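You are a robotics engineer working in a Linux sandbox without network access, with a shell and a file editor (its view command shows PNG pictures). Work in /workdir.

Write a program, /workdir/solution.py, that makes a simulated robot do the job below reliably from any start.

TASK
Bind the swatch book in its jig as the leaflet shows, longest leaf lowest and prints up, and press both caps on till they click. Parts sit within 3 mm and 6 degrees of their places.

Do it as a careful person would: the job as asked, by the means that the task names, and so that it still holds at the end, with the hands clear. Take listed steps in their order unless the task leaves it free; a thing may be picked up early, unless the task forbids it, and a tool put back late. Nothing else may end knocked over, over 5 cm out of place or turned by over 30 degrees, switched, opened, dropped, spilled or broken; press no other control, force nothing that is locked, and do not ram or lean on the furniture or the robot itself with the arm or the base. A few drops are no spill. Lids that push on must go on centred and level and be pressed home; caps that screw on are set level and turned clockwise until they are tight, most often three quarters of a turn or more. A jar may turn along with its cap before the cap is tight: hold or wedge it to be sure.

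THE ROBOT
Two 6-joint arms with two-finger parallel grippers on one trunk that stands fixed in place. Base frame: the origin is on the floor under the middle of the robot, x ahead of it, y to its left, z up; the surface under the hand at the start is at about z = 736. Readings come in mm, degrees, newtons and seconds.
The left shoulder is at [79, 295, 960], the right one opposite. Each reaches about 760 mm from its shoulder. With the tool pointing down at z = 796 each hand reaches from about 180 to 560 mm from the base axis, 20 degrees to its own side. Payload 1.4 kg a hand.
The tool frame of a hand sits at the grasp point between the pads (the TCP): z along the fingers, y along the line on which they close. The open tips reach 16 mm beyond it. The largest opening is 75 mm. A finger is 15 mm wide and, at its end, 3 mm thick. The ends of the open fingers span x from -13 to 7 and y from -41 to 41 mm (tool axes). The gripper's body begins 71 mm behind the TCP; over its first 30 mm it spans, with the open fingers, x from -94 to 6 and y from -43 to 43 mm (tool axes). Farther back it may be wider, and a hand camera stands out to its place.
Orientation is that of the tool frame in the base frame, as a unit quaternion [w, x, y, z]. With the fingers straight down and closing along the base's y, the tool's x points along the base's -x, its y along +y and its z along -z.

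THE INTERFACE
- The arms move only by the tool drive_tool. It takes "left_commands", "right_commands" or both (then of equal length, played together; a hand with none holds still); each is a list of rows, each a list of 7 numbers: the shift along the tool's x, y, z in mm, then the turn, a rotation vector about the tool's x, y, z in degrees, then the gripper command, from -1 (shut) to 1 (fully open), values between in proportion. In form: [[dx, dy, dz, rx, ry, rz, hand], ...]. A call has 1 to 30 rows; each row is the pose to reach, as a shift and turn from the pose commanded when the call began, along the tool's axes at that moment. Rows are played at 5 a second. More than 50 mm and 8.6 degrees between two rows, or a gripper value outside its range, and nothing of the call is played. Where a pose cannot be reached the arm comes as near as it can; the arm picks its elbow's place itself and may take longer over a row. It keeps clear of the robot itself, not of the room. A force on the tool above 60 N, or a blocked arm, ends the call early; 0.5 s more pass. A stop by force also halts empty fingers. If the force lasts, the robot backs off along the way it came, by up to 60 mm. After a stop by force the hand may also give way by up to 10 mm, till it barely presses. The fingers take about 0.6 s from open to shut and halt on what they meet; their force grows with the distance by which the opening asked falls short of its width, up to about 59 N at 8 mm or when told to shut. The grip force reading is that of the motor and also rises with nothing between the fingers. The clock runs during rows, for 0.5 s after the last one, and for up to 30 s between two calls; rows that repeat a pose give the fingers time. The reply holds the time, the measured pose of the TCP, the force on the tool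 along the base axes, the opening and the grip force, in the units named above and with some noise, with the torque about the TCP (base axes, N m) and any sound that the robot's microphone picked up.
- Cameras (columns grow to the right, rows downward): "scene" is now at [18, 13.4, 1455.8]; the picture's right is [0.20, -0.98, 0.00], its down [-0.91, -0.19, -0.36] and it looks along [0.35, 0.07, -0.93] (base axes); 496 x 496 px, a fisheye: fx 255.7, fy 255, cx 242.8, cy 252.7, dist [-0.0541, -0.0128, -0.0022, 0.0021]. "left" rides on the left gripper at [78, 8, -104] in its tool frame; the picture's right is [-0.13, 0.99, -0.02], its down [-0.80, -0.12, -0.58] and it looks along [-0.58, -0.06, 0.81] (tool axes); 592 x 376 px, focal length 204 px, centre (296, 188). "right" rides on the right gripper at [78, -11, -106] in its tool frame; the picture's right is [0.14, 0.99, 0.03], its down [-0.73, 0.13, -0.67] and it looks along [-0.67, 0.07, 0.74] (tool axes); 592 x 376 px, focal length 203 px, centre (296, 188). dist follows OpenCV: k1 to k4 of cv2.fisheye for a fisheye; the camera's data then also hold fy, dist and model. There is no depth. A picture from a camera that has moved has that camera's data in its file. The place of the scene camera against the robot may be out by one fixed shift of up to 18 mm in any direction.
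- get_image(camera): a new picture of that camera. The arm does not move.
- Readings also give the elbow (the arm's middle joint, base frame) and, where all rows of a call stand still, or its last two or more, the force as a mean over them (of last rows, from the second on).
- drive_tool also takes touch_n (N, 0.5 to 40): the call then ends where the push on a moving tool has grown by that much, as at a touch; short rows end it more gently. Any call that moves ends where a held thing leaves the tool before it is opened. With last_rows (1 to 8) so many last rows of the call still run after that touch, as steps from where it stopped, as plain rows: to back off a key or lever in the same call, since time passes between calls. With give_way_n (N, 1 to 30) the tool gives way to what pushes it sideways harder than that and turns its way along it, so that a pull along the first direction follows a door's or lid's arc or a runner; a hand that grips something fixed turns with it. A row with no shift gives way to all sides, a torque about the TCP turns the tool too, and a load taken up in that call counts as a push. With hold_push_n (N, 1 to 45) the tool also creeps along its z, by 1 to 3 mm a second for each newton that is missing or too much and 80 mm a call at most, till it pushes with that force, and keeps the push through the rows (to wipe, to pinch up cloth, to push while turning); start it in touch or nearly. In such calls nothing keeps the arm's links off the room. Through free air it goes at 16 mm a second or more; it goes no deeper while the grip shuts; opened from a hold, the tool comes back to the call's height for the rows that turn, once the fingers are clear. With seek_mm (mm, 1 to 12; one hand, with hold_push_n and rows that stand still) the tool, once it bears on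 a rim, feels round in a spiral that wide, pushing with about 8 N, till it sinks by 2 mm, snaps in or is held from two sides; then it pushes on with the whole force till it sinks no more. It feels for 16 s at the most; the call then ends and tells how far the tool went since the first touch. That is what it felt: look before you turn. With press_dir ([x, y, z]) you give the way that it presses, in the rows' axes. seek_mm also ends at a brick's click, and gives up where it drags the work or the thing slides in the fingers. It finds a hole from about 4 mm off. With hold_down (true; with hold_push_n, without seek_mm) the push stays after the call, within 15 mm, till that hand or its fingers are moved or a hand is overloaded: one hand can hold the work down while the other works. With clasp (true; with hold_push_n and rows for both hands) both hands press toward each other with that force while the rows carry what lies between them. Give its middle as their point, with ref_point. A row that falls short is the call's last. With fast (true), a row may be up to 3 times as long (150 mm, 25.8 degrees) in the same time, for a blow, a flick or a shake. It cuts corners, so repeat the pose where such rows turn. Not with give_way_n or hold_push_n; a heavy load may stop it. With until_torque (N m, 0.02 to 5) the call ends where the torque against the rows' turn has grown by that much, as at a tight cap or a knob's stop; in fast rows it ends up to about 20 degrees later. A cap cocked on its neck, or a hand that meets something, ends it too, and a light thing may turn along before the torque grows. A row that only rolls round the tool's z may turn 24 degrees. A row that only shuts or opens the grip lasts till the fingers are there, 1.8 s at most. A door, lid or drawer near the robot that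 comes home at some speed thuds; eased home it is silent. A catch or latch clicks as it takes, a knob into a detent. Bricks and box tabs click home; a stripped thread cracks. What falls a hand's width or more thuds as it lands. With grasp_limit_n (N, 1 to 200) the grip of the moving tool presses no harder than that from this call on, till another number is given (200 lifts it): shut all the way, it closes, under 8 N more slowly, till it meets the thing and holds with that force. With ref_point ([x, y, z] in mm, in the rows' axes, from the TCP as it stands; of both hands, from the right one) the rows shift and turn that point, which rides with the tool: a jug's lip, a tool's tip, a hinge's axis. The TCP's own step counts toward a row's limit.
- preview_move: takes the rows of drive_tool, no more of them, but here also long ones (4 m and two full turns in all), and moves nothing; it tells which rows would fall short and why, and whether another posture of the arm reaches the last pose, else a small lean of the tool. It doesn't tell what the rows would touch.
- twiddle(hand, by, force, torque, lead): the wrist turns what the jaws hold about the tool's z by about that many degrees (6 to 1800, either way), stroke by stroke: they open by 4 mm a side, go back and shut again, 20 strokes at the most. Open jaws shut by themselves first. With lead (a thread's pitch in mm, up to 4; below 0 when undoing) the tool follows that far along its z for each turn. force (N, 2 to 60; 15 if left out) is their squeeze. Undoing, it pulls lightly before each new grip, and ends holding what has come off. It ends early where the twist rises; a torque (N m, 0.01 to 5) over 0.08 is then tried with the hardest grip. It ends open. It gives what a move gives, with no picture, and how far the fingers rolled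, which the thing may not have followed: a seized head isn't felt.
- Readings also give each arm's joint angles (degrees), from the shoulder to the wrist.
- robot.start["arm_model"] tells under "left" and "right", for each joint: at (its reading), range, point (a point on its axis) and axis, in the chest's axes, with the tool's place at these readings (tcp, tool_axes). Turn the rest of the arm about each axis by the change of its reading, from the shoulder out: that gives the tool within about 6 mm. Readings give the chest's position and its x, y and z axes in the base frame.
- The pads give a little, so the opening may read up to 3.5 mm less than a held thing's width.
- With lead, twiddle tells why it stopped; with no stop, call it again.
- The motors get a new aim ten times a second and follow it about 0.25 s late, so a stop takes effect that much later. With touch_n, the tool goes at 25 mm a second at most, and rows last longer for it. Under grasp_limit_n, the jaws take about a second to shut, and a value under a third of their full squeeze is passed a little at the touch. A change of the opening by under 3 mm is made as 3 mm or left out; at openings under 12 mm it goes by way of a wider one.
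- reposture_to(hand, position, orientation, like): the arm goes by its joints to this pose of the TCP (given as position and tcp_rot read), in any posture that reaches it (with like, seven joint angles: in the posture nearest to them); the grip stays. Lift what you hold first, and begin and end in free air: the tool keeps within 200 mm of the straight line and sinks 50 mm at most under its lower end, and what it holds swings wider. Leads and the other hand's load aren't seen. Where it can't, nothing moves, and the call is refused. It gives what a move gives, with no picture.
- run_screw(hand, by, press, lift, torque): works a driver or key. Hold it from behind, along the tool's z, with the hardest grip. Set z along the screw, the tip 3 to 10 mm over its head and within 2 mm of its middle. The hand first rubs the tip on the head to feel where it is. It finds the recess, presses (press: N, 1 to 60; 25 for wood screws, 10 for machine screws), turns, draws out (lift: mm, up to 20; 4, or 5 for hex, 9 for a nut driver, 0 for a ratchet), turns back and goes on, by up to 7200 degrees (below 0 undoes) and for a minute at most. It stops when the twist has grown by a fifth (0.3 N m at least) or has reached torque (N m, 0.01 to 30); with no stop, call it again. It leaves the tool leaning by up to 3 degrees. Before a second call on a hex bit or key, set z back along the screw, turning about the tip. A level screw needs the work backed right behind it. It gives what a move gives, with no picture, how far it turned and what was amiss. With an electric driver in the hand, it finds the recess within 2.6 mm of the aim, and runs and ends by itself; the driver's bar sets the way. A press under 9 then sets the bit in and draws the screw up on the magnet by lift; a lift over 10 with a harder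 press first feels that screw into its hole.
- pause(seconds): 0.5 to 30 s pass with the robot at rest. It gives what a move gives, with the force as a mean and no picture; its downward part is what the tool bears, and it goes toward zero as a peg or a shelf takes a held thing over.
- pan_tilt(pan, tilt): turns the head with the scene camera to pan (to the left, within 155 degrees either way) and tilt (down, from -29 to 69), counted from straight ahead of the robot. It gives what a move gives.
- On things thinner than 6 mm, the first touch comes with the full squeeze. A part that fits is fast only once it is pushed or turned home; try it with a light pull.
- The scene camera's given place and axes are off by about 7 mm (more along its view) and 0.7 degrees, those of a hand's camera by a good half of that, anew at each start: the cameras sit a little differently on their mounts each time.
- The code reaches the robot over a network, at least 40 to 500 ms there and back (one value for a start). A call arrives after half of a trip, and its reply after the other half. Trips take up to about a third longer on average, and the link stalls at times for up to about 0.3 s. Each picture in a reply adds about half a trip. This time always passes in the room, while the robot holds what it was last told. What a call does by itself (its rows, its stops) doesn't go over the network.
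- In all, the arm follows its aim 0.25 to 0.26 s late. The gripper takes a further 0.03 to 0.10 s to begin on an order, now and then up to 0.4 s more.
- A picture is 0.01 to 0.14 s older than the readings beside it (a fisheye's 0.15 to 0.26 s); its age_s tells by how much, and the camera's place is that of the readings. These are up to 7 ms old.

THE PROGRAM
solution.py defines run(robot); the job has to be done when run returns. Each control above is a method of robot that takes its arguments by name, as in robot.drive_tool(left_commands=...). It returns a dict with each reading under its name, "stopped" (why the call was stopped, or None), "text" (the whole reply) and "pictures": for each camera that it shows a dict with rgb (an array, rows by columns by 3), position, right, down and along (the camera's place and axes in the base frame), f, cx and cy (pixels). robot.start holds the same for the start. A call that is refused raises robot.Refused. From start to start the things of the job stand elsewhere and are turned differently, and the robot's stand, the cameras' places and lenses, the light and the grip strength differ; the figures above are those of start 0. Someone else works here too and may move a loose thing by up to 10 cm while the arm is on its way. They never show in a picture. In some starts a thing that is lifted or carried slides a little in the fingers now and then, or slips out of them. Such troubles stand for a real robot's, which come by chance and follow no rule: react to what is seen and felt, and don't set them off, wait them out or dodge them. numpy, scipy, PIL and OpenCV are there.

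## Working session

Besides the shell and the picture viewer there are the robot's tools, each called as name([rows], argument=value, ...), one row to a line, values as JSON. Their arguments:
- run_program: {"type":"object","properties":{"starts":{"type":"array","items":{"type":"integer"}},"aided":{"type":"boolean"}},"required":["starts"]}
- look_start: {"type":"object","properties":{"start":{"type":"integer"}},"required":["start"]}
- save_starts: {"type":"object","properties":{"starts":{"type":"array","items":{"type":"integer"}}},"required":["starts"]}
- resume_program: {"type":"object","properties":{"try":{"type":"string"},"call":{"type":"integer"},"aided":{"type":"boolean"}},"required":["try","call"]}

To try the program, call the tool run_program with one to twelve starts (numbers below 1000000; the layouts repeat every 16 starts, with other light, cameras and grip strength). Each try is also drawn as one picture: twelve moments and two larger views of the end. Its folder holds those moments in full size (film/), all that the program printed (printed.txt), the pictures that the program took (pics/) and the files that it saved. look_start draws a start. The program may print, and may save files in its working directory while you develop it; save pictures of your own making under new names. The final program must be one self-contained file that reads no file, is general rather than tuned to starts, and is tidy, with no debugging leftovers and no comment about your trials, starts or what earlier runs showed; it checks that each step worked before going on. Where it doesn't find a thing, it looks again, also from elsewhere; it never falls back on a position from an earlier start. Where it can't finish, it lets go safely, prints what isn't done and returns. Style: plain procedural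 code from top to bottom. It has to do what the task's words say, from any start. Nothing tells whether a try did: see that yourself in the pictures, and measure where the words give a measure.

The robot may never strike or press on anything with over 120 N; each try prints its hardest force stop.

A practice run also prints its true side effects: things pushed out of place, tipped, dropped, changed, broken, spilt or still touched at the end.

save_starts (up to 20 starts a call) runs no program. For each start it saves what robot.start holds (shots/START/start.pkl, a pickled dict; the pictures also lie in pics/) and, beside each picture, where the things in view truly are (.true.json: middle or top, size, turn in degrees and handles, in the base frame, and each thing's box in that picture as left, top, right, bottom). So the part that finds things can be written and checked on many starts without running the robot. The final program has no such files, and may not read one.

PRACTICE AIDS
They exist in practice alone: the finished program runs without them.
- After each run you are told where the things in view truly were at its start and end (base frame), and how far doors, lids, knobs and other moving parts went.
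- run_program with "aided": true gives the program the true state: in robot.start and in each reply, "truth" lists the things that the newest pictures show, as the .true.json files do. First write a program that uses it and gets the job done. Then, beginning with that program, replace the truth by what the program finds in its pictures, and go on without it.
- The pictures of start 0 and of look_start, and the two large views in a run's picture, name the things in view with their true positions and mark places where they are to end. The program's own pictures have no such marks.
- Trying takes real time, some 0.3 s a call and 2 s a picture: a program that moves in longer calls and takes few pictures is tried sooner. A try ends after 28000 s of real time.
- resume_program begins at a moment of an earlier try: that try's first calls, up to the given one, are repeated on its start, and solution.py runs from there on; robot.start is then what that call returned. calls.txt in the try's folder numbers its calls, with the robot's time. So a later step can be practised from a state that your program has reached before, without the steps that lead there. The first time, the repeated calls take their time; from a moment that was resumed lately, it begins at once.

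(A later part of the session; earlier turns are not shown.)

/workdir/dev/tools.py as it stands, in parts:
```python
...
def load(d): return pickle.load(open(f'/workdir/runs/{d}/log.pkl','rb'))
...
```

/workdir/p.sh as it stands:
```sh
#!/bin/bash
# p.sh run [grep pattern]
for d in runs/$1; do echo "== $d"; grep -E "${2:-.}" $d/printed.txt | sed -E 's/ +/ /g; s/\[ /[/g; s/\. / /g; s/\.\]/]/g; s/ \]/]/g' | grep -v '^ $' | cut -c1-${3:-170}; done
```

```bash
cd /workdir; cat dev/vis.py dev/things.py
```

```text
# ---------------------------------------------------------------- pictures

OPEN = 75.0
# Outline of a finger in the tool frame, y counted from its pad: the outer edge down to the tip, then the inner one.
FINGER = np.array([(6, 22.5, -50), (5.75, 7.35, -13.47), (5.52, 2.6, 13.86), (5.52, 0, 13.86), (-6.73, -0.39, 12.54),
                   (-44.8, 1.72, -30)])


def camera_pose(picture):
    T = pose(picture["position"])
    T[:3, :3] = Rotation.from_matrix(np.column_stack([picture[k] for k in ("right", "down", "along")])).as_matrix()
    return T


def pixels(view, points):
    """Where points of the camera's frame lie in its picture."""
    if "dist" in view:
        r = np.hypot(points[..., 0], points[..., 1]) + 1e-9
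        t = np.arctan2(r, points[..., 2])
        gain = t * (1 + sum(k * t ** (2 * i + 2) for i, k in enumerate(view["dist"]))) / r
    else:
        gain = 1 / np.maximum(points[..., 2], 1)
    centre = np.array([view["cx"], view["cy"]]) - 0.5
    return points[..., :2] * gain[..., None] * [view["f"], view.get("fy", view["f"])] + centre


def sample(image, uv, how=cv2.INTER_CUBIC):
    uv = np.clip(uv, -9, 999).astype(np.float32)
    return cv2.remap(image, uv[..., 0], uv[..., 1], how)


def ramp(value, zero, one):
    return np.clip((value - zero) / (one - zero), 0, 1)


def hide(mask, uv, margin=2):
    corners = [np.round(uv).astype(np.int32)]
    cv2.fillPoly(mask, corners, 0)
    cv2.polylines(mask, corners, True, 0, 2 * margin)


def beside_gripper(view, mount, width):
    """1 where a hand's camera sees past its own gripper."""
    mask = np.ones(view["rgb"].shape[:2], np.float32)
    finger = np.vstack([[(6, 25, -66), (6, 25, -54)], FINGER, [(-85, 2, -75)]]) + [0, width / 2, 0]
    body = [(6, -75, -62), (6, 75, -62), (6, 75, -105), (6, -75, -105)]
    for outline in (finger, finger * [1, -1, 1], body):
        hide(mask, pixels(view, put(inv(mount), outline)))
    return mask


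def plane_pixels(view, x, y, z):
    """Pixels of points of the base frame, and which of them the view shows."""
    points = put(inv(view["pose"]), np.dstack([x, y, z + 0 * x]))
    uv = pixels(view, points)
    return uv, sample(view["clear"], uv, cv2.INTER_NEAREST) * (points[..., 2] > 30)


def table_colour(view, table):
    uv, seen = plane_pixels(view, *np.meshgrid(np.arange(240, 700, 6.0), np.arange(-600, 600, 6.0)), table)
    rgb = sample(cv2.blur(view["rgb"], (3, 3)), uv)[seen > 0] + 1.0
    if len(rgb) < 200:
        rgb = view["rgb"][view["clear"] > 0] + 1.0
    pale = rgb.min(1) / rgb.max(1)
    rgb = rgb[pale >= min(0.62, np.median(pale))]
    return np.median(rgb[rgb.sum(1) >= 0.6 * np.percentile(rgb.sum(1), 90)], 0)


def likeness(view, kind):
    """How much (0 to 1) each pixel has this kind of colour."""
    hue, sat, val = cv2.split(cv2.cvtColor(cv2.GaussianBlur(view["colour"], (0, 0), 0.6), cv2.COLOR_RGB2HSV))
    if kind in HUES:
        middle, spread, least_sat, least_val = HUES[kind]
        off = abs((hue - middle + 180) % 360 - 180)
        return (ramp(off, spread + 4, spread - 4) * ramp(sat, 0.7 * least_sat, 1.3 * least_sat)
                * ramp(val, 0.8 * least_val, 1.2 * least_val))
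    if kind == "dark":
        return ramp(val, 0.62, 0.48) * ramp(sat * val, 0.17, 0.1)
    if kind == "pale":
        return ramp(val, 0.55, 0.75) * ramp(sat, 0.25, 0.15)
    if kind == "coloured":
        return 1 - likeness(view, "pale")
    if kind == "tinted":
        return ramp(sat, 0.17, 0.28)
    grey = view["colour"].min(2)
    if kind == "clutter":
        edges = cv2.morphologyEx(cv2.GaussianBlur(grey, (0, 0), 1), cv2.MORPH_GRADIENT, np.ones((3, 3)))
        return np.maximum(ramp(edges, 0.08, 0.16), ramp(sat, 0.2, 0.3))
    patch = np.ones((5, 5) if "dist" in view else (15, 15))
    if kind == "lilac":
        blue = cv2.GaussianBlur(view["colour"][..., 2] - view["colour"][..., 1], (0, 0), 0.7)
        return ramp(cv2.morphologyEx(np.maximum(blue, -0.03), cv2.MORPH_TOPHAT, patch), 0.025, 0.1)
    paper = cv2.morphologyEx(cv2.blur(grey, (2, 2)), cv2.MORPH_CLOSE, patch)
    return ramp(grey / (paper + 0.01), 0.95, 0.7) * ramp(paper, 0.65, 0.85)


# Hue, its spread, least saturation and least brightness, with the table taken as white.
HUES = {"purple": (266, 27, 0.22, 0.25), "teal": (183, 24, 0.22, 0.3), "red": (354, 21, 0.4, 0.4),
        "yellow": (52, 18, 0.42, 0.75), "wood": (28, 24, 0.2, 0.25)}


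def soft(view, kind):
    return cv2.GaussianBlur(likeness(view, kind), (0, 0), 1)


def match(view, boxes, z, xs, ys, headings, step=2.5, count=1):
    """Best (score, pose) of a flat thing at height z. A box is: kind of colour, x from, x to, y from, y to, weight."""
    x, y = np.meshgrid(np.arange(xs[0] - 150, xs[1] + 150, step), np.arange(ys[0] - 150, ys[1] + 150, step))
    uv, seen = plane_pixels(view, x, y, z)
    maps = {kind: (sample(likeness(view, kind), uv, cv2.INTER_LINEAR) * seen + 0.3 * (1 - seen)).astype(np.float32)
            for kind in {box[0] for box in boxes}}
    middle = (min(box[1] for box in boxes) + max(box[2] for box in boxes)) / 2
    n = int(max(np.hypot(abs(box[i] - middle), box[k]) for box in boxes for i in (1, 2) for k in (3, 4)) / step) + 1
    grid = np.dstack([*np.meshgrid(*[np.arange(-n, n + 1) * step] * 2), np.zeros((2 * n + 1,) * 2)])
    best, turn = np.full(x.shape, -9.0), np.zeros(x.shape)
    for heading in headings:
        u, v, _ = put(pose((middle, 0, 0), (0, 0, -heading)), grid).transpose(2, 0, 1)
        kernels = dict.fromkeys(maps, 0)
        for kind, x0, x1, y0, y1, weight in boxes:
            inside = ramp(np.minimum(u - x0, x1 - u), -step / 2, step / 2)
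            inside = inside * ramp(np.minimum(v - y0, y1 - v), -step / 2, step / 2)
            kernels[kind] = kernels[kind] + weight * inside / inside.sum()
        score = sum(cv2.filter2D(maps[kind], -1, kernels[kind]) for kind in maps)
        turn[score > best] = heading
        best = np.maximum(best, score)
    best[(x < xs[0]) | (x > xs[1]) | (y < ys[0]) | (y > ys[1])] = -9
    best -= 1 - cv2.blur(seen.astype(np.float32), (n, n))
    found = []
    for _ in range(count):
        i = np.unravel_index(best.argmax(), best.shape)
        found.append((best[i], pose((x[i], y[i], z), (0, 0, turn[i])) @ pose((-middle, 0, 0))))
        best[np.hypot(x - x[i], y - y[i]) < 25] = -9
    return found


def box_score(view, boxes, T):
    """The score of match for one pose in the camera's frame."""
    maps, score = {kind: likeness(view, kind) for kind in {box[0] for box in boxes}}, 0
    for kind, x0, x1, y0, y1, weight in boxes:
        x, y = np.meshgrid(np.arange(x0 + 0.5, x1, 1.5), np.arange(y0 + 0.5, y1, 1.5))
        uv = pixels(view, put(T, np.dstack([x, y, 0 * x])))
        seen = sample(view["clear"], uv, cv2.INTER_NEAREST)
        score += weight * (sample(maps[kind], uv, cv2.INTER_LINEAR) * seen).sum() / (seen.sum() + 1)
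    return score


def strokes(corners, length=6.0, trim=1.5):
    """A line through the corners, cut into short strokes (n x 2 x 3)."""
    parts = []
    for a, b in zip(np.array(corners, float), np.array(corners[1:], float)):
        span = norm(b - a)
        points = a + (b - a) * np.linspace(trim, span - trim, max(1, round(span / length)) + 1)[:, None] / span
        parts.append(np.stack([points[:-1], points[1:]], 1))
    return np.concatenate(parts)


def oblong(x0, x1, half, z=0.0):
    return np.array([(x1, half, z), (x1, -half, z), (x0, -half, z), (x0, half, z), (x1, half, z)])


def ring(x, y, z, radius, count=12):
    t = np.linspace(2 * np.pi, 0, count + 1)
    return np.column_stack([x + radius * np.cos(t), y + radius * np.sin(t), z + 0 * t])


def drum(radii, heights):
    return np.concatenate([ring(0, 0, z, radius, 16)[1:] for radius, z in zip(radii, heights)])


def silhouette(T, points, length=4):
    """The strokes round the points of a thing that stands at T in the camera's frame."""
    seen = put(T, points)
    hull = cv2.convexHull((seen[:, :2] / seen[:, 2:]).astype(np.float32), returnPoints=False)[:, 0]
    return strokes(points[[*hull, hull[0]]], length, 0)


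def find_edges(image, clear, ends, reach):
    """For strokes in a picture: the edge point near each, the stroke's outward normal, and the edge's contrast."""
    along = ends[:, 1] - ends[:, 0]
    normal = along[:, ::-1] * [1, -1] / (np.linalg.norm(along, axis=1)[:, None] + 1e-9)
    offsets = np.arange(-reach - 1, reach + 1.01, 0.25)
    line = ends[:, :1] + along[:, None] * np.linspace(0.07, 0.93, 7)[:, None]
    uv = (line[:, :, None] + normal[:, None, None] * offsets[:, None]).reshape(-1, len(offsets), 2)
    profile = sample(image, uv).reshape(len(ends), 7, len(offsets), -1).mean(1)
    seen = sample(clear, uv, cv2.INTER_NEAREST).reshape(len(ends), 7, -1).min(1)
    fall = profile[:, :-6] - profile[:, 6:]
    fall = fall[..., 0] if image.ndim == 2 else np.linalg.norm(fall, axis=2)
    before, here, after, offsets = fall[:, :-2], fall[:, 1:-1], fall[:, 2:], offsets[4:-4]
    score = here * (here >= before) * (here > after) * seen[:, :-8] * seen[:, 8:] * (1 - 0.4 * (offsets / reach) ** 2)
    i = np.arange(len(ends)), score.argmax(1)
    shift = offsets[i[1]] + 0.125 * (before[i] - after[i]) / np.minimum(before[i] - 2 * here[i] + after[i], -1e-6)
    good = score[i] > 0
    return ends.mean(1) + normal * (shift * good)[:, None], normal, here[i] * good


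def fit(view, outline, spread, image, reaches, start=None, clear=None, contrast=0.12):
    """Numbers x (near 0 by spread) that lay the strokes outline(x) on edges, and which strokes found theirs."""
    x = np.zeros(len(spread)) if start is None else start
    clear = view["clear"] if clear is None else clear
    for reach in reaches:
        point, normal, strength = find_edges(image, clear, pixels(view, outline(x)), reach)
        slack = 0.1 + 0.15 * reach
        gaps, *nudged = [((pixels(view, outline(x + step)).mean(1) - point) * normal).sum(1)
                         for step in [0, *np.diag(spread) / 1000]]
        slope, step = (np.array(nudged) - gaps).T * 1000, np.zeros(len(x))
        for width in (6 * slack, 3 * slack, 1.5 * slack, 1.5 * slack):
            weight = ramp(strength, contrast / 2, 2 * contrast) / np.hypot(1, (gaps + slope @ step) / width) / slack
            pull = slope.T * weight**2
            step = -np.linalg.solve(pull @ slope + np.eye(len(x)), pull @ gaps + x / spread)
        x, gaps = x + step * spread, gaps + slope @ step
    seen = sample(clear, pixels(view, outline(x)), cv2.INTER_NEAREST).min(1) > 0
    return x, np.where(seen, (abs(gaps) < 2 * slack) & (strength > contrast), np.nan)


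def rim(T, edges, depth):
    """The top edges of a slab at T in the camera's frame; where a side face shows, its lower edge instead."""
    along = edges[:, 1] - edges[:, 0]
    to_camera = inv(T)[:3, 3] - edges[:, 0]
    shows = along[:, 0] * to_camera[:, 1] > along[:, 1] * to_camera[:, 0]
    return edges - shows[:, None, None] * depth * UP


def fit_mount(views, mount):
    """Where a hand's camera truly sits on the tool, from the outline of the open fingers in its pictures."""
    edges = np.concatenate([strokes(FINGER[:3], 8, 2), strokes(FINGER[2:4], 8, 0.4), strokes(FINGER[3:5], 4, 2),
                            strokes(FINGER[4:], 8, 3)]) + [0, OPEN / 2, 0]
    edges = np.concatenate([edges[:, ::-1], edges * [1, -1, 1]])
    darkness = -np.mean([view["colour"].mean(2) for view in views], 0)
    x, found = fit(views[0], lambda x: put(inv(pose(x[:3]) @ mount @ pose(turn=x[3:])), edges),
                   np.array([3, 2, 4, 0.3, 0.3, 0.3]), darkness, (14, 8, 4, 3, 2, 2), clear=np.ones_like(darkness))
    return pose(x[:3]) @ mount @ pose(turn=x[3:]), np.mean(found)
# ---------------------------------------------------------------- what the things look like

# The leaves in binding order: length, colour of the print. A leaf's frame lies on its upper face midway between the
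# holes, x toward the head. These are the measures at size 1; the size of the set is measured against the jig.
LEAVES = {"floral leaf": (215, "purple"), "striped leaf": (180, "teal"), "spotted leaf": (145, "red"),
          "zigzag leaf": (110, "yellow"), "title cover": (75, None)}
HEAD, HALF, THICK, HOLE_Y, HOLE_R = 13.0, 27.0, 3.9, 14.0, 3.5
PAIR = np.array([(0, HOLE_Y, 0), (0, -HOLE_Y, 0)])


def leaf_boxes(name, size):
    length, colour = LEAVES[name]
    tail = HEAD - length
    holes = [("ink", -3, 3, y - 3, y + 3, 0.12) for y in (-HOLE_Y, HOLE_Y)]
    if colour:
        boxes = [(colour, tail, -HEAD, -HALF, HALF, 1.2), (colour, tail, HEAD, HALF + 1, HALF + 10, -0.4),
                 (colour, tail, HEAD, -HALF - 10, -HALF - 1, -0.4), (colour, tail - 10, tail, -HALF, HALF, -0.2),
                 (colour, -HEAD, HEAD, -HALF, HALF, -0.2), ("pale", -HEAD, HEAD, -HALF, HALF, 0.1)]
    else:
        boxes = [("pale", tail, HEAD, -HALF, HALF, 0.4), ("coloured", tail + 6, HEAD - 4, 4 - HALF, HALF - 4, -1),
                 ("pale", tail, HEAD, HALF + 1, HALF + 9, -0.2), ("pale", tail, HEAD, -HALF - 9, -HALF - 1, -0.2),
                 ("lilac", tail - 1, tail + 4, -HALF, HALF, 0.5), ("lilac", tail - 14, tail - 4, -HALF, HALF, -0.5),
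                 ("lilac", tail + 6, -19, -14, -6, 0.6), ("lilac", tail + 6, HEAD, -3, HALF, -1),
                 ("ink", tail + 6, -19, -13, -7, 0.3), ("ink", tail + 6, -19, 2, 7, 0.2),
                 ("ink", tail + 8, -8, 11, 23, -0.4), ("ink", -11, 10, -8, 8, -0.3)]
    return [(kind, *(size * v for v in box), weight) for kind, *box, weight in boxes + holes]


def hole_strokes(size):
    return size * np.concatenate([strokes(ring(0, y, 0, HOLE_R)[::-1], trim=0) for y in (HOLE_Y, -HOLE_Y)])


def leaf_strokes(name, size):
    """The edges on a leaf's upper face; the rims of the holes come last."""
    length, colour = LEAVES[name]
    line = -HEAD if colour else HEAD - length + 2.7
    lines = [oblong(HEAD - length, HEAD, HALF), [(line, HALF, 0), (line, -HALF, 0)]]
    return np.concatenate([size * strokes(corners, 10) for corners in lines] + [hole_strokes(size)])


def fit_pose(view, T, edges, spread, image, reaches, start=None, **options):
    """Refine a thing's pose in the camera's frame. T is what is expected, give or take spread (mm and degrees)."""
    step = np.eye(4) if start is None else inv(T) @ start
    x, found = fit(view, lambda x: put(T @ pose(x[:3], x[3:]), edges), np.array(spread, float), image, reaches,
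                   np.r_[step[:3, 3], turn_of(step)], **options)
    return T @ pose(x[:3], x[3:]), found


def share(found, least=10):
    return np.nansum(found) / max(least, np.isfinite(found).sum())


def onto_spots(view, T, image, centres, radii, reach, step=1.0):
    """T (camera's frame) slid in its plane to where round spots are darker than all about them, and by how much."""
    shifts = np.array([(x, y, 0) for x, y in itertools.product(*[np.arange(-r, r + step / 2, step) for r in reach])])
    depths = []
    for centre in centres:
        points = np.vstack([ring(*centre, radii[0], 5)] + [ring(*centre, radius) for radius in radii[1:]])
        uv = pixels(view, put(T, shifts[:, None] + points))
        values = np.where(sample(view["clear"], uv, cv2.INTER_NEAREST), sample(image, uv), np.nan)
        depths.append(np.fmax(np.sort(values[:, 6:], 1)[:, 1:4].mean(1) - values[:, :5].mean(1), 0))
    score = np.min(depths, 0) + 0.3 * np.max(depths, 0) - 0.002 * np.linalg.norm(shifts, axis=1)
    return T @ pose(shifts[score.argmax()]), score.max()


def fit_leaf(view, name, size, guess, reach, tilts, sway=1.0):
    """Pose of a leaf in the camera's frame, and how well (0 to 1) its outline, holes and print fit."""
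    grey, edges, holes = view["colour"].min(2), leaf_strokes(name, size), hole_strokes(size)
    smooth = cv2.GaussianBlur(grey, (0, 0), 1)
    guess = onto_spots(view, guess, smooth, size * PAIR, (2.2, 6.5, 9), (reach, min(reach, 9)))[0]
    fits = []
    for roll, pitch in itertools.product(tilts, tilts):
        T = guess @ pose(turn=(roll, pitch, 0))
        if reach:
            T = fit_pose(view, T, holes, (3, 3, 6, 0.1, 0.1, 3), grey, (4, 2), contrast=0.08)[0]
        T, found = fit_pose(view, T, edges, (3, 3, 5, sway, sway, 2), view["colour"], (4, 2.5, 1.5), contrast=0.08)
        fits.append((T, 0.6 * share(found[:-24], 15) + 0.4 * share(found[-24:], 24) - np.hypot(roll, pitch) / 400))
        if fits[-1][1] > 0.92:
            break
    T, quality = max(fits, key=lambda fit: fit[1])
    view["print"] = box_score(view, leaf_boxes(name, size), T)  #D
    return T, min(quality, 0.3 + box_score(view, leaf_boxes(name, size), T))


def leaf_near(view, name, size, guess, held=False):
    """Like fit_leaf, searching no farther from the guess than it has to. In the fingers a leaf hardly tilts."""
    seen, quality = None, -9
    for reach, tilts, enough in (0, (0,), 0.85), (10, (0,), 0.5 if held else 0.7), (16, (0, 7, -7, 15, -15), 0):
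        other, better = fit_leaf(view, name, size, guess, reach, tilts, 0.3 if held else 1.0)
        if better > quality + 0.06:
            seen, quality = other, better
        if quality > enough:
            break
    view["leaf"] = name, seen, size  #D
    view["q"] = quality  #D
    return seen, quality


def spot_leaf(view, name, size, near, radius):
    """Pose (base frame) and fit of a leaf whose middle lies within radius of a place: flat, tilted or propped up."""
    (x, y, z), (length, colour) = near, LEAVES[name]
    about = pose((-size * (length if colour else length - 2 * HEAD), 0, 0), (0, 0, 180))
    middle = np.array([size * (HEAD - length / 2), 0, 0])
    seen, quality = None, -9
    for rise, pitches, tilts, enough in ((0, [0], [0], 0.88), (0, [0], [0, 7, -7, 15, -15, 25, -25], 0.8),
                                        (20, [0, 12, -12, 24, -24, 36, -36], [0, 7, -7], 0)):
        T = match(view, leaf_boxes(name, size), z + rise, (x - radius, x + radius), (y - radius, y + radius),
                  range(0, 360, 4), 2.0)[0][1]
        guesses = [X @ pose(middle, (0, pitch, 0)) @ pose(-middle) for X in (T, T @ about) for pitch in pitches]
        other, better = max((fit_leaf(view, name, size, inv(view["pose"]) @ guess, 16, tilts) for guess in guesses),
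                            key=lambda fit: fit[1])
        if better > quality + 0.06:
            seen, quality = other, better
        if quality > enough:
            break
    return view["pose"] @ seen, quality


# The jig's frame lies in the middle of its board's upper face, x toward the posts.
BOARD_X, BOARD_Y, BOARD_THICK, SCREW = 133.4, 45.5, 6.0, (126.5, 29.85, 0.5)
END = np.array([(BOARD_X, SCREW[1], 0), (BOARD_X, -SCREW[1], 0)])
JIG_BOXES = [("dark", -105, 105, -27, 27, 1), ("dark", -138, 138, -46, 46, -0.7), ("wood", -138, 138, 33, 46, 0.5),
             ("wood", -138, 138, -46, -33, 0.5), ("wood", 122, 138, -46, 46, 0.25), ("wood", -138, -122, -46, 46, 0.25)]


def fit_jig(view, guess, spread, reaches):
    """Pose of the jig in the camera's frame, from its board's outline and screws, and how well it fits."""
    edges, wood = rim(guess, strokes(oblong(-BOARD_X, BOARD_X, BOARD_Y), 8, 3), BOARD_THICK), view["wood"]
    starts = [fit_pose(view, guess, edges, spread, wood, reaches)[0]]
    screws = [screw for screw in oblong(-SCREW[0], *SCREW)[:4] if put(starts[0], screw)[2] < 260]
    if screws:
        starts.insert(0, onto_spots(view, starts[0], wood, screws, (2, 5.6), (reaches[0], 1))[0])
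    edges = np.concatenate([edges] + [strokes(ring(*screw, 4), trim=0) for screw in screws])
    fits = [fit_pose(view, guess, edges, spread, view["colour"], (3, 2, 1.5), start) for start in starts]
    return max(((T, share(found, 20)) for T, found in fits), key=lambda fit: fit[1])


def shows_end(view, jig):
    """Whether a picture holds each of the screws beyond the posts, which fix the jig's place along its length."""
    return pixels(view, put(jig, END))[:, 1] > 4


# The back cover: half its length and width, its thickness; its posts' place from its middle, height and radius.
COVER_X, COVER_Y, COVER_THICK, POST_X, POST_TOP, POST_R = 112.5, 30.0, 5.0, 96.0, 34.0, 2.75
RECESS, FENCE = 1.016, 4.0  # a cover above this size lies on top of the jig's fences


def fit_cover(view):
    """Pose of the back cover in the jig's frame, and its size. Wood in a shadow is as dark, but not as grey."""
    def outline(x):
        return put(view["jig"] @ pose((x[0], x[1], 6), (0, 0, x[2])), (1 + x[3]) * edges)

    edges, spread = strokes(oblong(-COVER_X, COVER_X, COVER_Y), 10, 3), np.array([12, 12, 4, 0.05])
    x, _ = fit(view, outline, spread, soft(view, "dark") * (1 - soft(view, "tinted")), (30, 20, 12, 8, 4))
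    x, _ = fit(view, outline, spread, soft(view, "dark"), (3, 2), x)
    return pose((x[0], x[1], 0), (0, 0, x[2])), 1 + x[3]


def find_skew(view, T, image, near, far, half, reach):
    """By how many degrees a bright strip is turned about the origin of T, by its edges from near to far behind that."""
    x, y, side = (v.ravel() for v in np.meshgrid(np.linspace(-far, -near, 16), (0.5, 1, 2, 3), (1, -1)))
    turns = np.arange(-reach, reach, 0.1)
    poses = [T @ pose(turn=turn * UP) for turn in turns]
    inside, outside = (pixels(view, np.array([put(X, np.c_[x, side * out, 0 * x]) for X in poses]))
                       for out in (half - y, half + y))
    seen = sample(view["clear"], inside, cv2.INTER_NEAREST) * sample(view["clear"], outside, cv2.INTER_NEAREST)
    return turns[((sample(image, inside) - sample(image, outside)) * seen).sum(1).argmax()]


def fit_tips(view, size, guess, reach, height, which):
    """Pose (camera's frame) of the point midway between the posts' tips, and how well they show.

    The posts are brighter than the back cover, and darker than paper that lies this height below their tips. The shiny
    tips themselves may be either."""
    grey = np.log(cv2.GaussianBlur(view["colour"].mean(2), (0, 0), 0.5) + 0.1)
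    gradient = np.dstack(np.gradient(grey)[::-1]) * view["clear"][..., None]
    gradient /= np.hypot(np.linalg.norm(gradient, axis=2, keepdims=True), 0.08)
    shifts = np.array([(x, y, 0) for x, y in itertools.product(np.arange(-reach, reach + 0.1, 0.2), repeat=2)])

    def darker_within(edges):
        ends = pixels(view, put(guess, edges))
        normal = (ends[:, 1] - ends[:, 0])[:, ::-1] * [1, -1]
        found = sample(gradient, pixels(view, put(guess, shifts[:, None] + edges.mean(1))), cv2.INTER_LINEAR)
        return (found * normal).sum((1, 2)) / np.linalg.norm(normal, axis=1).sum()

    score, radii = -0.01 * np.linalg.norm(shifts, axis=1), size * np.array([1.5, POST_R, 3.2 if height else POST_R])
    for centre in size * PAIR[list(which)]:
        shank = darker_within(silhouette(guess, centre + drum(radii, (0, -2.5, -height or -10)), 1))
        tip = darker_within(strokes(ring(*centre, radii[0]), trim=0))
        score += (0.7 * shank + np.maximum(-0.6 * tip, 0.25 * tip) if height else -0.5 * (shank + tip)) / len(which)
    best = shifts[score.argmax()]
    rival = score[np.linalg.norm(shifts - best, axis=1) > 1.6].max()
    return guess @ pose(best), min(score.max(), 4 * (score.max() - rival))


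# A cap's frame lies under its middle, z up. Its tumble is the angle by which its dome has fallen from z toward x.
CAP_R, CAP_SIDE, CAP_TOP = 8.0, 12.0, 14.0
CAP_BOXES = [("purple", -7, 7, -7, 7, 1.3), ("purple", -24, 24, -24, 24, -2)]


def on_cap(points, size, tumble):
    """Where points that are given for an upright cap of size 1 lie on this one."""
    height = CAP_R if tumble == 90 else CAP_TOP / 2
    return size * put(pose(height * UP, (0, tumble, 0)), points - CAP_TOP / 2 * UP)


def cap_body(size, tumble):
    return on_cap(drum((CAP_R, CAP_R, 5.5, 2), (0, CAP_SIDE, 13.1, CAP_TOP)), size, tumble)


def fit_cap(view, body, guess, spread, reaches):
    purple = soft(view, "purple")
    T = fit_pose(view, guess, silhouette(guess, body), spread, purple, reaches)[0]
    T, found = fit_pose(view, guess, silhouette(T, body), spread, view["colour"], (2, 1.5), T)
    within = 0.65 * silhouette(T, body) + 0.35 * body.mean(0)
    return T, share(found) * sample(purple, pixels(view, put(T, within))).mean()


def fit_tumble(view, size, place):
    """Pose (camera's frame), tumble and fit of a cap that may have fallen over. Upside down, it shows its dark hole."""
    fits = []
    for tumble, heading in [(0, 0)] + [(90, heading) for heading in range(0, 360, 30)]:
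        body = cap_body(size, tumble)
        T, quality = fit_cap(view, body, place @ pose(turn=heading * UP), (5, 5, 5, 0.5, 0.5, 10), (4, 3))
        hole, face = (sample(view["colour"], pixels(view, put(T, [ring(0, 0, size * CAP_TOP, r)]))) for r in (1, 5.5))
        if not tumble and hole.mean() < 0.6 * np.median(face.mean(2)):
            return T, 180, quality
        ends = pixels(view, put(T, silhouette(T, body, 2)))
        edge, _, contrast = find_edges(view["colour"], view["clear"], ends, 2)
        gaps = np.where(contrast > 0.1, np.minimum(np.linalg.norm(edge - ends.mean(1), axis=1), 1.5), 1.5)
        fits.append((gaps.mean() + 0.1 * (tumble > 0), T, tumble, quality))
    view["gaps"] = fits[0][0], min(f[0] for f in fits[1:]) - 0.1  #D
    return min(fits, key=lambda fit: fit[0])[1:]


def spot_cap(view, size, near, radius):
    """Pose (base frame), tumble and fit of a cap within radius of a place, on the table or on something there."""
    (x, y, z), fits = near, []
    for height in 0, 12, 24, 36:
        T = match(view, CAP_BOXES, z + height + 8, (x - radius, x + radius), (y - radius, y + radius), [0], 1.5)[0][1]
        guess = inv(view["pose"]) @ T @ pose(-8 * UP)
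        seen, _ = fit_cap(view, cap_body(size, 0), guess, (9, 9, 5, 0.5, 0.5, 0.01), (6, 3))
        seen, tumble, quality = fit_tumble(view, size, seen)
        fits.append((view["pose"] @ seen, tumble, quality - 0.1 * (height > 0)))
        if quality > 0.9:
            break
    return max(fits, key=lambda fit: fit[2])


def leaflet_outline(view, table, heading):
    """The part of the table's plane that the leaflet hides, found by its two small pictures of the bound book."""
    x, y = np.meshgrid(np.arange(350, 950, 3.0), np.arange(-500, 500, 3.0))
    uv, _ = plane_pixels(view, x, y, table)
    colours = [cv2.blur(sample(likeness(view, kind), uv), (3, 3)) for kind in ("red", "teal")]
    near = np.min([cv2.dilate(colour, np.ones((13, 13))) for colour in colours], 0)
    points = np.dstack([x, y])[near > max(0.1, near.max() / 3)]
    if not len(points):
        return None
    spread, axes = np.linalg.eigh(np.cov(points.T, bias=True))
    if spread[1] > 30**2:
        heading = np.degrees(np.arctan2(*axes[::-1, 1])) % 180
    corners = strokes([(-160, 50, 0), (345, 50, 0), (450, -500, 0), (-240, -500, 0), (-160, 50, 0)], 50, 0)[:, 0]
    return put(pose((*(points.min(0) + points.max(0)) / 2, table), (0, 0, heading)), corners)
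```

```bash
cd /workdir/dev && cat /tmp/g0.py; cat /tmp/g1.py 2>/dev/null; cat > /tmp/e.py <<'E'
import pickle, numpy as np
G=pickle.load(open('/tmp/G2.pkl','rb'))
print(len(G)); g=G[0]; print({k:(v if k!='f' else v[:3]) for k,v in g.items()})
import collections
for k in sorted({g['k'] for g in G}):
    ranks=[]
    for g in G:
        if g['k']!=k or g['nth']: continue
        f=np.array(g['f'])
        ok=np.where(f[:,3]<45)[0]
        r=ok[0] if len(ok) else 99
        ranks.append(r)
        if r>0: print(k,g['r'],g['nth'],'rank',r,np.round(g['tr']).tolist(),'best',f[0].round(2).tolist(), 'true', f[r].round(2).tolist() if r<99 else None)
    print(k,collections.Counter(ranks))
E
PYTHONPATH=$PYTHONPATH:. python3 /tmp/e.py
```

```text
from vt import *
import os,re
G=[]; props={}
for d in sorted(glob.glob('/workdir/runs/0[3-5]*')):
    r=os.path.basename(d)
    if not os.path.exists(d+'/log.pkl') or int(r[:3])<37: continue
    D=load(r); L=D['log']; last={}; caps=[]; n={}
    for i,e in enumerate(L):
        for t in e.get('truth') or []:
            last[t['name']]=t
            if not any(k in t['name'] for k in ('swatch leaf','cover','cap','rest')): props.setdefault((int(r.split('start')[1])%16,t['name']),t)
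        if e['hand']!='scene': continue
        for s in e.get('said',[]):
            m=re.match(r'scene (\w+ \w+|caps)',s)
            if m and 'size' in D['job']:
                k=m.group(1); n[k]=n.get(k,0)+1
                if n[k]>2: continue
                nm='post cap' if k=='caps' else k.replace(' leaf',' swatch leaf')
                tr=[t['centre'] for f in L[i:i+2] for t in f.get('truth') or [] if t['name']==nm] or ([last[nm]['centre']] if nm in last else [])
                if tr: G.append(dict(r=r,e=e,k=k,tr=np.array(tr),size=D['job']['size'],leaflet=D['job']['leaflet'],jig=D['job']['jig'],nth=n[k]))
pickle.dump(G,open('/tmp/G.pkl','wb')); print(len(G))
for L in range(16): print(L,'; '.join('%s %s %s y%d h%d'%(k[1].split()[-1],np.int_(t['centre'][:2]),np.int_(t['size'][:2]),t['yaw'],np.diff(t['foot_top_z'])[0]) for k,t in sorted(props.items()) if k[0]==L))
from vt import *
G=pickle.load(open('/tmp/G.pkl','rb'))
for g in G:
    v=mkv(g['e'])
    if g['leaflet'] is not None: hide(v['clear'],pixels(v,put(inv(v['pose']),g['leaflet']))); v=balanced(v,v['table'])
    if g['k']=='caps': f=match(v,CAP_BOXES,v['table']+8,(170,820),(-580,580),[0],2,25)
    else: f=[(s,T@pose((g['size']*(HEAD-LEAVES[g['k']][0]/2),0,0))) for s,T in match(v,leaf_boxes(g['k'],g['size']),v['table']+18,(170,780),(-580,580),range(0,360,4),count=25)]
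    x,y=np.meshgrid(np.arange(-60,61,4.),np.arange(-60,61,4.))
    g['f']=[(s,*T[:2,3],np.linalg.norm(g['tr'][:,:2]-T[:2,3],axis=1).min(),sample(v['wood'],plane_pixels(v,x+T[0,3],y+T[1,3],v['table']+10)[0]).mean()) for s,T in f]; del g['e']
pickle.dump(G,open('/tmp/G2.pkl','wb'))
369
{'r': '037_start1601', 'k': 'floral leaf', 'tr': array([[445., 367., 772.],
       [445., 367., 772.]]), 'size': np.float64(0.9527777777777778), 'leaflet': array([[ 751.76468193, -216.28006876,  760.15121201],
       [ 742.92924408, -166.55899638,  760.15121201],
       [ 734.09380623, -116.83792401,  760.15121201],
       [ 725.25836838,  -67.11685164,  760.15121201],
       [ 716.42293053,  -17.39577926,  760.15121201],
       [ 707.58749268,   32.32529311,  760.15121201],
       [ 698.75205483,   82.04636548,  760.15121201],
       [ 689.91661698,  131.76743786,  760.15121201],
       [ 681.08117913,  181.48851023,  760.15121201],
       [ 672.24574128,  231.20958261,  760.15121201],
       [ 663.41030343,  280.93065498,  760.15121201],
       [ 710.9690232 ,  299.07683575,  760.15121201],
       [ 758.52774297,  317.22301652,  760.15121201],
       [ 806.08646273,  335.36919728,  760.15121201],
       [ 853.6451825 ,  353.51537805,  760.15121201],
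       [ 901.20390227,  371.66155882,  760.15121201],
       [ 948.76262204,  389.80773959,  760.15121201],
       [ 996.32134181,  407.95392036,  760.15121201],
       [1043.88006158,  426.10010112,  760.15121201],
       [1091.43878134,  444.24628189,  760.15121201],
       [1138.99750111,  462.39246266,  760.15121201],
       [1186.55622088,  480.53864343,  760.15121201],
       [1195.17920832,  432.01312725,  760.15121201],
       [1203.80219575,  383.48761107,  760.15121201],
       [1212.42518319,  334.96209489,  760.15121201],
       [1221.04817062,  286.43657872,  760.15121201],
       [1229.67115805,  237.91106254,  760.15121201],
       [1238.29414549,  189.38554636,  760.15121201],
       [1246.91713292,  140.86003018,  760.15121201],
       [1255.54012036,   92.334514  ,  760.15121201],
       [1264.16310779,   43.80899783,  760.15121201],
       [1272.78609523,   -4.71651835,  760.15121201],
       [1281.40908266,  -53.24203453,  760.15121201],
       [1290.0320701 , -101.76755071,  760.15121201],
       [1298.65505753, -150.29306689,  760.15121201],
       [1307.27804497, -198.81858307,  760.15121201],
       [1256.77683015, -200.40599086,  760.15121201],
       [1206.27561532, -201.99339865,  760.15121201],
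       [1155.7744005 , -203.58080644,  760.15121201],
       [1105.27318568, -205.16821423,  760.15121201],
       [1054.77197086, -206.75562202,  760.15121201],
       [1004.27075604, -208.34302981,  760.15121201],
       [ 953.76954121, -209.9304376 ,  760.15121201],
       [ 903.26832639, -211.51784539,  760.15121201],
       [ 852.76711157, -213.10525318,  760.15121201],
       [ 802.26589675, -214.69266097,  760.15121201]]), 'jig': array([[-1.00017273e-01, -9.94985701e-01,  0.00000000e+00,
         4.72574206e+02],
       [ 9.94985701e-01, -1.00017273e-01,  0.00000000e+00,
         8.55350243e+01],
       [ 0.00000000e+00,  0.00000000e+00,  1.00000000e+00,
         7.66151212e+02],
       [ 0.00000000e+00,  0.00000000e+00,  0.00000000e+00,
         1.00000000e+00]]), 'nth': 1, 'f': [(np.float64(1.073006510734558), np.float64(451.67275937583673), np.float64(369.6915147122665), np.float64(7.195135101870154), np.float32(0.30238163)), (np.float64(0.9311054348945618), np.float64(455.8272406241633), np.float64(335.3084852877335), np.float64(33.49001708407054), np.float32(0.27375117)), (np.float64(0.7372546195983887), np.float64(446.67275937583673), np.float64(394.6915147122665), np.float64(27.741991835286836), np.float32(0.25552478))]}
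caps Counter()
floral leaf Counter()
spotted leaf Counter()
striped leaf Counter()
title cover Counter()
zigzag leaf Counter()
```

```bash
cd /workdir/dev && cat > /tmp/e.py <<'E'
import pickle, numpy as np
G=pickle.load(open('/tmp/G2.pkl','rb'))
import collections
for k in sorted({g['k'] for g in G}):
    ranks=[]
    for g in G:
        if g['k']!=k: continue
        f=np.array(g['f'],float)
        ok=np.where(f[:,3]<45)[0]
        r=ok[0] if len(ok) else 99
        ranks.append(int(r))
        if r>0: print(k[:5],g['r'][:3],g['r'][9:],int(g['r'][9:])%16,g['nth'],'rank',r,np.int_(g['tr'][0]).tolist(),'best',f[0].round(2).tolist(), 'true', f[r].round(2)[[0,3,4]].tolist() if r<99 else None)
    print(k,collections.Counter(ranks))
E
PYTHONPATH=$PYTHONPATH:. python3 /tmp/e.py
```

```text
caps Counter({0: 92})
floral leaf Counter({0: 64})
spotted leaf Counter({0: 52})
striped leaf Counter({0: 54})
title 044 1631 15 1 rank 2 [510, -408, 757] best [0.52, 575.88, -323.98, 106.77, 0.01] true [0.51, 10.96, 0.21]
title 045 1631 15 1 rank 2 [516, -410, 757] best [0.52, 575.86, -323.97, 104.81, 0.01] true [0.45, 9.27, 0.22]
title 046 1631 15 1 rank 1 [510, -408, 757] best [0.54, 575.64, -324.44, 106.25, 0.01] true [0.53, 10.96, 0.21]
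title 053 2024 8 1 rank 8 [549, -382, 760] best [0.93, 742.01, 545.01, 946.89, 0.0] true [0.48, 8.92, 0.23]
title 053 2024 8 2 rank 5 [549, -382, 760] best [0.88, 752.01, 545.01, 948.98, 0.0] true [0.6, 7.13, 0.23]
title cover Counter({0: 49, 2: 2, 1: 1, 8: 1, 5: 1})
zigzag leaf Counter({0: 53})
```

```bash
cd /workdir/dev && cat > /tmp/e.py <<'E'
import pickle, numpy as np
G=pickle.load(open('/tmp/G2.pkl','rb'))
for g in sorted(G,key=lambda g:int(g['r'][9:])%16):
    if g['k']!='title cover': continue
    f=np.array(g['f'],float)
    t=f[f[:,3]<45][0]; b=f[f[:,3]>70]
    d=lambda p: min(np.hypot(p[1]-79,p[2]-s*295) for s in (1,-1))
    bw=b[np.argmax(b[:,0]+np.minimum(b[:,4],0.15))]
    print(g['r'][:3],g['r'][9:],'L',int(g['r'][9:])%16,'true %.2f (%d,%d) w%.2f d%d'%(t[0],t[1],t[2],t[4],d(t)),'| false %.2f (%d,%d) w%.2f d%d'%(*b[0][[0,1,2,4]],d(b[0])),'| fw %.2f (%d,%d) w%.2f'%(*bw[[0,1,2,4]],))
E
PYTHONPATH=$PYTHONPATH:. python3 /tmp/e.py
```

```text
049 2000 L 0 true 1.12 (413,-204) w0.26 d346 | false 0.43 (570,-240) w0.00 d494 | fw 0.43 (397,-42) w0.11
053 2016 L 0 true 1.06 (413,-207) w0.26 d346 | false 0.47 (564,-242) w0.00 d488 | fw 0.36 (382,207) w0.25
053 2016 L 0 true 0.97 (307,117) w0.19 d289 | false 0.46 (567,-242) w0.00 d490 | fw 0.37 (382,207) w0.24
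037 1601 L 1 true 0.67 (633,-204) w0.24 d561 | false 0.42 (542,23) w0.14 d537 | fw 0.42 (542,23) w0.14
038 1601 L 1 true 0.66 (633,-204) w0.24 d561 | false 0.44 (542,35) w0.13 d531 | fw 0.44 (542,35) w0.13
040 1601 L 1 true 0.66 (633,-204) w0.24 d561 | false 0.42 (542,23) w0.14 d537 | fw 0.42 (542,23) w0.14
042 1601 L 1 true 0.61 (633,-204) w0.24 d561 | false 0.42 (542,23) w0.14 d537 | fw 0.42 (542,23) w0.14
043 1617 L 1 true 0.91 (625,-209) w0.26 d553 | false 0.43 (540,20) w0.18 d536 | fw 0.43 (540,20) w0.18
044 1601 L 1 true 0.65 (635,-204) w0.23 d564 | false 0.45 (542,25) w0.14 d536 | fw 0.45 (542,25) w0.14
052 2017 L 1 true 0.73 (630,-204) w0.22 d559 | false 0.43 (541,62) w0.15 d517 | fw 0.43 (541,62) w0.15
037 1618 L 2 true 1.18 (464,-221) w0.23 d392 | false 0.41 (447,40) w0.12 d448 | fw 0.41 (447,40) w0.12
041 1618 L 2 true 1.21 (464,-221) w0.23 d392 | false 0.43 (445,40) w0.12 d446 | fw 0.43 (445,40) w0.12
044 1618 L 2 true 1.14 (464,-221) w0.24 d392 | false 0.39 (447,40) w0.12 d448 | fw 0.39 (447,40) w0.12
045 1602 L 2 true 0.92 (472,-221) w0.21 d400 | false 0.38 (445,42) w0.10 d445 | fw 0.38 (445,42) w0.10
045 1618 L 2 true 1.20 (464,-221) w0.24 d392 | false 0.42 (447,40) w0.12 d448 | fw 0.42 (447,40) w0.12
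052 2018 L 2 true 0.97 (464,-221) w0.24 d392 | false 0.42 (445,40) w0.11 d446 | fw 0.42 (445,40) w0.11
043 1603 L 3 true 0.62 (505,-178) w0.31 d442 | false 0.53 (475,-92) w0.18 d445 | fw 0.53 (475,-92) w0.18
043 1603 L 3 true 0.94 (371,194) w0.31 d309 | false 0.52 (475,-92) w0.23 d445 | fw 0.52 (475,-92) w0.23
044 1603 L 3 true 0.61 (503,-178) w0.32 d439 | false 0.51 (475,-92) w0.18 d445 | fw 0.51 (475,-92) w0.18
053 2019 L 3 true 0.63 (503,-181) w0.26 d439 | false 0.46 (473,-95) w0.17 d441 | fw 0.46 (473,-95) w0.17
044 1604 L 4 true 0.99 (489,-297) w0.33 d410 | false 0.47 (432,-439) w0.00 d382 | fw 0.47 (432,-439) w0.00
052 2020 L 4 true 0.71 (491,-295) w0.29 d412 | false 0.43 (403,-428) w0.00 d351 | fw 0.43 (403,-428) w0.00
049 2005 L 5 true 0.63 (364,-266) w0.20 d287 | false 0.42 (585,-213) w0.00 d513 | fw 0.42 (585,-213) w0.00
053 2021 L 5 true 1.25 (367,-269) w0.22 d289 | false 0.51 (619,-204) w0.00 d547 | fw 0.51 (619,-204) w0.00
043 1606 L 6 true 1.14 (474,-178) w0.26 d412 | false 0.48 (471,-294) w-0.00 d392 | fw 0.48 (471,-294) w-0.00
044 1606 L 6 true 1.08 (474,-178) w0.26 d412 | false 0.48 (471,-294) w-0.00 d392 | fw 0.44 (379,-35) w0.15
052 2022 L 6 true 0.71 (474,-175) w0.21 d413 | false 0.43 (504,-284) w-0.00 d425 | fw 0.42 (381,-35) w0.12
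044 1607 L 7 true 1.03 (461,-340) w0.33 d384 | false 0.68 (767,568) w0.00 d740 | fw 0.68 (767,568) w0.00
053 2023 L 7 true 0.90 (458,-342) w0.33 d382 | false 0.70 (769,566) w0.00 d741 | fw 0.70 (769,566) w0.00
049 2008 L 8 true 0.65 (567,-374) w0.25 d494 | false 0.52 (568,-477) w0.00 d522 | fw 0.47 (543,-153) w0.12
053 2024 L 8 true 0.48 (554,-374) w0.23 d482 | false 0.93 (742,545) w0.00 d708 | fw 0.93 (742,545) w0.00
053 2024 L 8 true 0.60 (554,-377) w0.23 d482 | false 0.88 (752,545) w0.00 d717 | fw 0.88 (752,545) w0.00
049 2009 L 9 true 1.14 (396,-226) w0.28 d324 | false 0.38 (345,-359) w0.00 d274 | fw 0.32 (343,-121) w0.20
053 2025 L 9 true 1.26 (394,-232) w0.27 d321 | false 0.41 (378,-361) w-0.00 d306 | fw 0.37 (333,-95) w0.10
049 2010 L 10 true 1.17 (349,-269) w0.25 d271 | false 0.46 (533,-378) w0.00 d462 | fw 0.46 (533,-378) w0.00
053 2026 L 10 true 1.07 (359,-267) w0.21 d282 | false 0.45 (540,-379) w0.00 d469 | fw 0.45 (540,-379) w0.00
037 1611 L 11 true 1.02 (545,-278) w0.25 d467 | false 0.51 (725,-251) w0.00 d648 | fw 0.51 (725,-251) w0.00
049 2011 L 11 true 0.83 (545,-274) w0.22 d466 | false 0.50 (728,-249) w0.00 d650 | fw 0.50 (728,-249) w0.00
053 2027 L 11 true 0.82 (543,-271) w0.22 d464 | false 0.42 (728,-247) w0.00 d650 | fw 0.42 (728,-247) w0.00
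053 2027 L 11 true 0.65 (375,104) w0.01 d352 | false 0.43 (725,-247) w0.00 d648 | fw 0.43 (725,-247) w0.00
037 1612 L 12 true 1.35 (456,-264) w0.24 d378 | false 0.62 (465,-122) w0.18 d423 | fw 0.62 (465,-122) w0.18
049 2012 L 12 true 1.21 (456,-271) w0.25 d378 | false 0.57 (465,-124) w0.17 d422 | fw 0.57 (465,-124) w0.17
053 2028 L 12 true 0.97 (454,-272) w0.25 d375 | false 0.50 (462,-124) w0.17 d420 | fw 0.50 (462,-124) w0.17
053 2028 L 12 true 0.62 (385,127) w0.05 d349 | false 0.49 (462,-124) w0.17 d420 | fw 0.49 (462,-124) w0.17
049 2013 L 13 true 0.91 (580,-348) w0.29 d504 | false 0.41 (348,466) w0.00 d319 | fw 0.40 (589,-109) w0.08
053 2029 L 13 true 0.98 (585,-348) w0.28 d509 | false 0.44 (346,461) w0.00 d315 | fw 0.41 (591,-109) w0.08
053 2029 L 13 true 0.73 (403,109) w0.00 d373 | false 0.44 (346,461) w0.00 d315 | fw 0.41 (591,-109) w0.08
049 2014 L 14 true 0.89 (470,-252) w0.22 d394 | false 0.45 (282,-177) w0.03 d234 | fw 0.43 (301,-229) w0.15
044 1631 L 15 true 0.51 (519,-412) w0.21 d456 | false 0.52 (575,-323) w0.01 d497 | fw 0.52 (575,-323) w0.01
045 1631 L 15 true 0.45 (524,-412) w0.22 d461 | false 0.52 (575,-323) w0.01 d497 | fw 0.52 (575,-323) w0.01
046 1615 L 15 true 0.71 (509,-417) w0.21 d447 | false 0.45 (569,-327) w0.01 d491 | fw 0.45 (569,-327) w0.01
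046 1631 L 15 true 0.53 (519,-412) w0.21 d456 | false 0.54 (575,-324) w0.01 d497 | fw 0.54 (575,-324) w0.01
049 1647 L 15 true 0.81 (514,-410) w0.23 d450 | false 0.45 (608,-317) w0.00 d529 | fw 0.40 (570,-226) w0.07
049 2015 L 15 true 0.87 (514,-412) w0.21 d451 | false 0.45 (573,-326) w0.01 d495 | fw 0.45 (573,-326) w0.01
```

```bash
cat /tmp/bash_jobs.1000/46c6cb250a4d/stdout | cut -c1-330; cd /workdir; ./p.sh '053_start2024' 'SETBACK|scene|found |DROP|take' 150 | tail -32
```

```text
369
0 bolt [ 770 -454] [155 299] y-6 h54; leaflet [716 136] [406 186] y-108 h257
1 bolt [ 892 -351] [157 286] y6 h49; leaflet [778  40] [404 185] y-82 h256; sign [883 660] [219  51] y-79 h103
2 bolt [ 799 -302] [155 299] y-13 h46; leaflet [718 143] [444 203] y-76 h280; sign [694 680] [206  52] y-34 h101
3 bolt [ 859 -329] [152 280] y26 h152; leaflet [748 136] [433 199] y-84 h273; sign [782 717] [215  50] y-69 h93
4 bolt [ 866 -505] [152 315] y2 h51; leaflet [781  -7] [434 199] y-94 h275; sign [867 506] [208  52] y-105 h97
5 bolt [ 855 -420] [135 320] y1 h47; leaflet [685 116] [425 195] y-90 h268; sign [790 662] [217  53] y-89 h98
6 bolt [ 917 -395] [152 317] y2 h52; leaflet [661  12] [407 187] y-74 h257; sign [783 630] [206  53] y-72 h94
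7 bolt [ 838 -573] [157 292] y3 h52; leaflet [749  42] [408 187] y-90 h258; sign [831 496] [218  53] y-73 h99
8 bolt [ 876 -523] [135 308] y-5 h52; leaflet [ 797 -109] [411 189] y-69 h260; sign [815 491] [221  53] y-22 h91
9 leaflet [694 113] [393 180] y-76 h248; sign [786 601] [209  53] y-71 h100
10 bolt [ 717 -575] [156 313] y-20 h49; leaflet [683  15] [439 201] y-104 h277; sign [872 461] [203  54] y-82 h93
11 bolt [ 888 -510] [151 288] y-5 h49; leaflet [823  38] [447 205] y-97 h282; sign [909 561] [216  52] y-52 h99
12 bolt [ 833 -478] [155 322] y11 h50; leaflet [676 -54] [424 194] y-82 h268; sign [948 548] [219  49] y-80 h91
13 bolt [ 924 -500] [136 318] y-5 h52; leaflet [822 -44] [417 191] y-83 h263; sign [950 539] [201  47] y-34 h103
14 bolt [ 824 -544] [145 299] y-17 h49; leaflet [800  48] [423 194] y-84 h267; sign [873 502] [224  47] y-65 h101
15 bolt [ 870 -648] [135 312] y-17 h54; leaflet [ 843 -230] [436 200] y-101 h275; sign [1039  334] [214  48] y-91 h90
#559 found title cover 0.0333 [759.4 484.3 767.9 0.1 0 -171.9]
#564 found title cover 0.346 [709.8 471.7 758.9 -13.8 -26.6 11.9]
#567 found title cover 0.299 [741.4 481.7 758.3 0.5 0.8 13.9]
#567 SETBACK not found
#572 scene title cover [(0.75, array([691., 469])), (0.69, array([711., 489])), (0.64, array([677., 415])), (0.59, array([656., 399])), (0.54, array([
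#577 found title cover 0.225 [634.4 436.8 779.1 34.2 25.5 -104.2]
#579 found title cover 0.31 [737 459.9 762.2 0.1 0.1 5.9]
#581 found title cover 0.183 [644 433.4 776.2 0.2 -0.1 -116.6]
#584 found title cover 0.117 [672 484.6 773.9 -0.2 0.4 72.3]
#589 found title cover 0.324 [696.2 462.9 803.9 2.8 -35.6 5.4]
#591 found title cover 0.402 [693.5 465.5 798.3 -1.7 -36.9 7.2]
#593 found title cover 0.247 [637.9 476.2 774.2 -28.8 27.6 88.2]
#596 found title cover 0.201 [628 478.3 770.3 39.8 4.3 92.5]
#603 found title cover 0.981 [579.7 -353.7 767.7 0.4 0.1 48.3]
#606 take right [-36.6 0 9.8 175.7 0 39] 0.981 [581.5 -356.9 767.1 1 0 48]
#621 DROPPED 621
#621 SETBACK dropped
#626 found title cover 0.525 [437.3 -17.7 759.3 -2.9 -11 82.8]
#628 found title cover 0.711 [438.7 -19 749 -15.8 -32 81.6]
#632 SETBACK not where it was expected
#637 found title cover 0.8 [444.9 -17.8 757.8 -21.7 -27.1 84.2]
#656 found title cover 0.891 [441.6 -19.3 756.3 -18.5 -25 90]
#680 found title cover 0.877 [438.5 -15.9 754.5 -18.8 -25.8 92]
#690 SETBACK the arm fell short
#695 found title cover 0.824 [440.2 -17.1 753.1 -23.5 -24.9 91.7]
#713 found title cover 0.821 [443 -18.6 750.7 -20.3 -21.4 92.3]
#718 SETBACK not where it was expected
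#723 found title cover 0.73 [439.9 -17.1 752.4 -23.5 -24.2 92]
#738 found title cover 0.915 [440.1 -17.6 755.5 -18.4 -25.5 92.1]
#777 found title cover 0.822 [440.6 -13.2 753.5 -18.1 -25.1 92.9]
#803 found title cover 0.815 [440.9 -13.9 754 -18 -25.2 92.7]
#818 found title cover 0.935 [439 -15.2 755.6 -17.9 -24.9 92]
```

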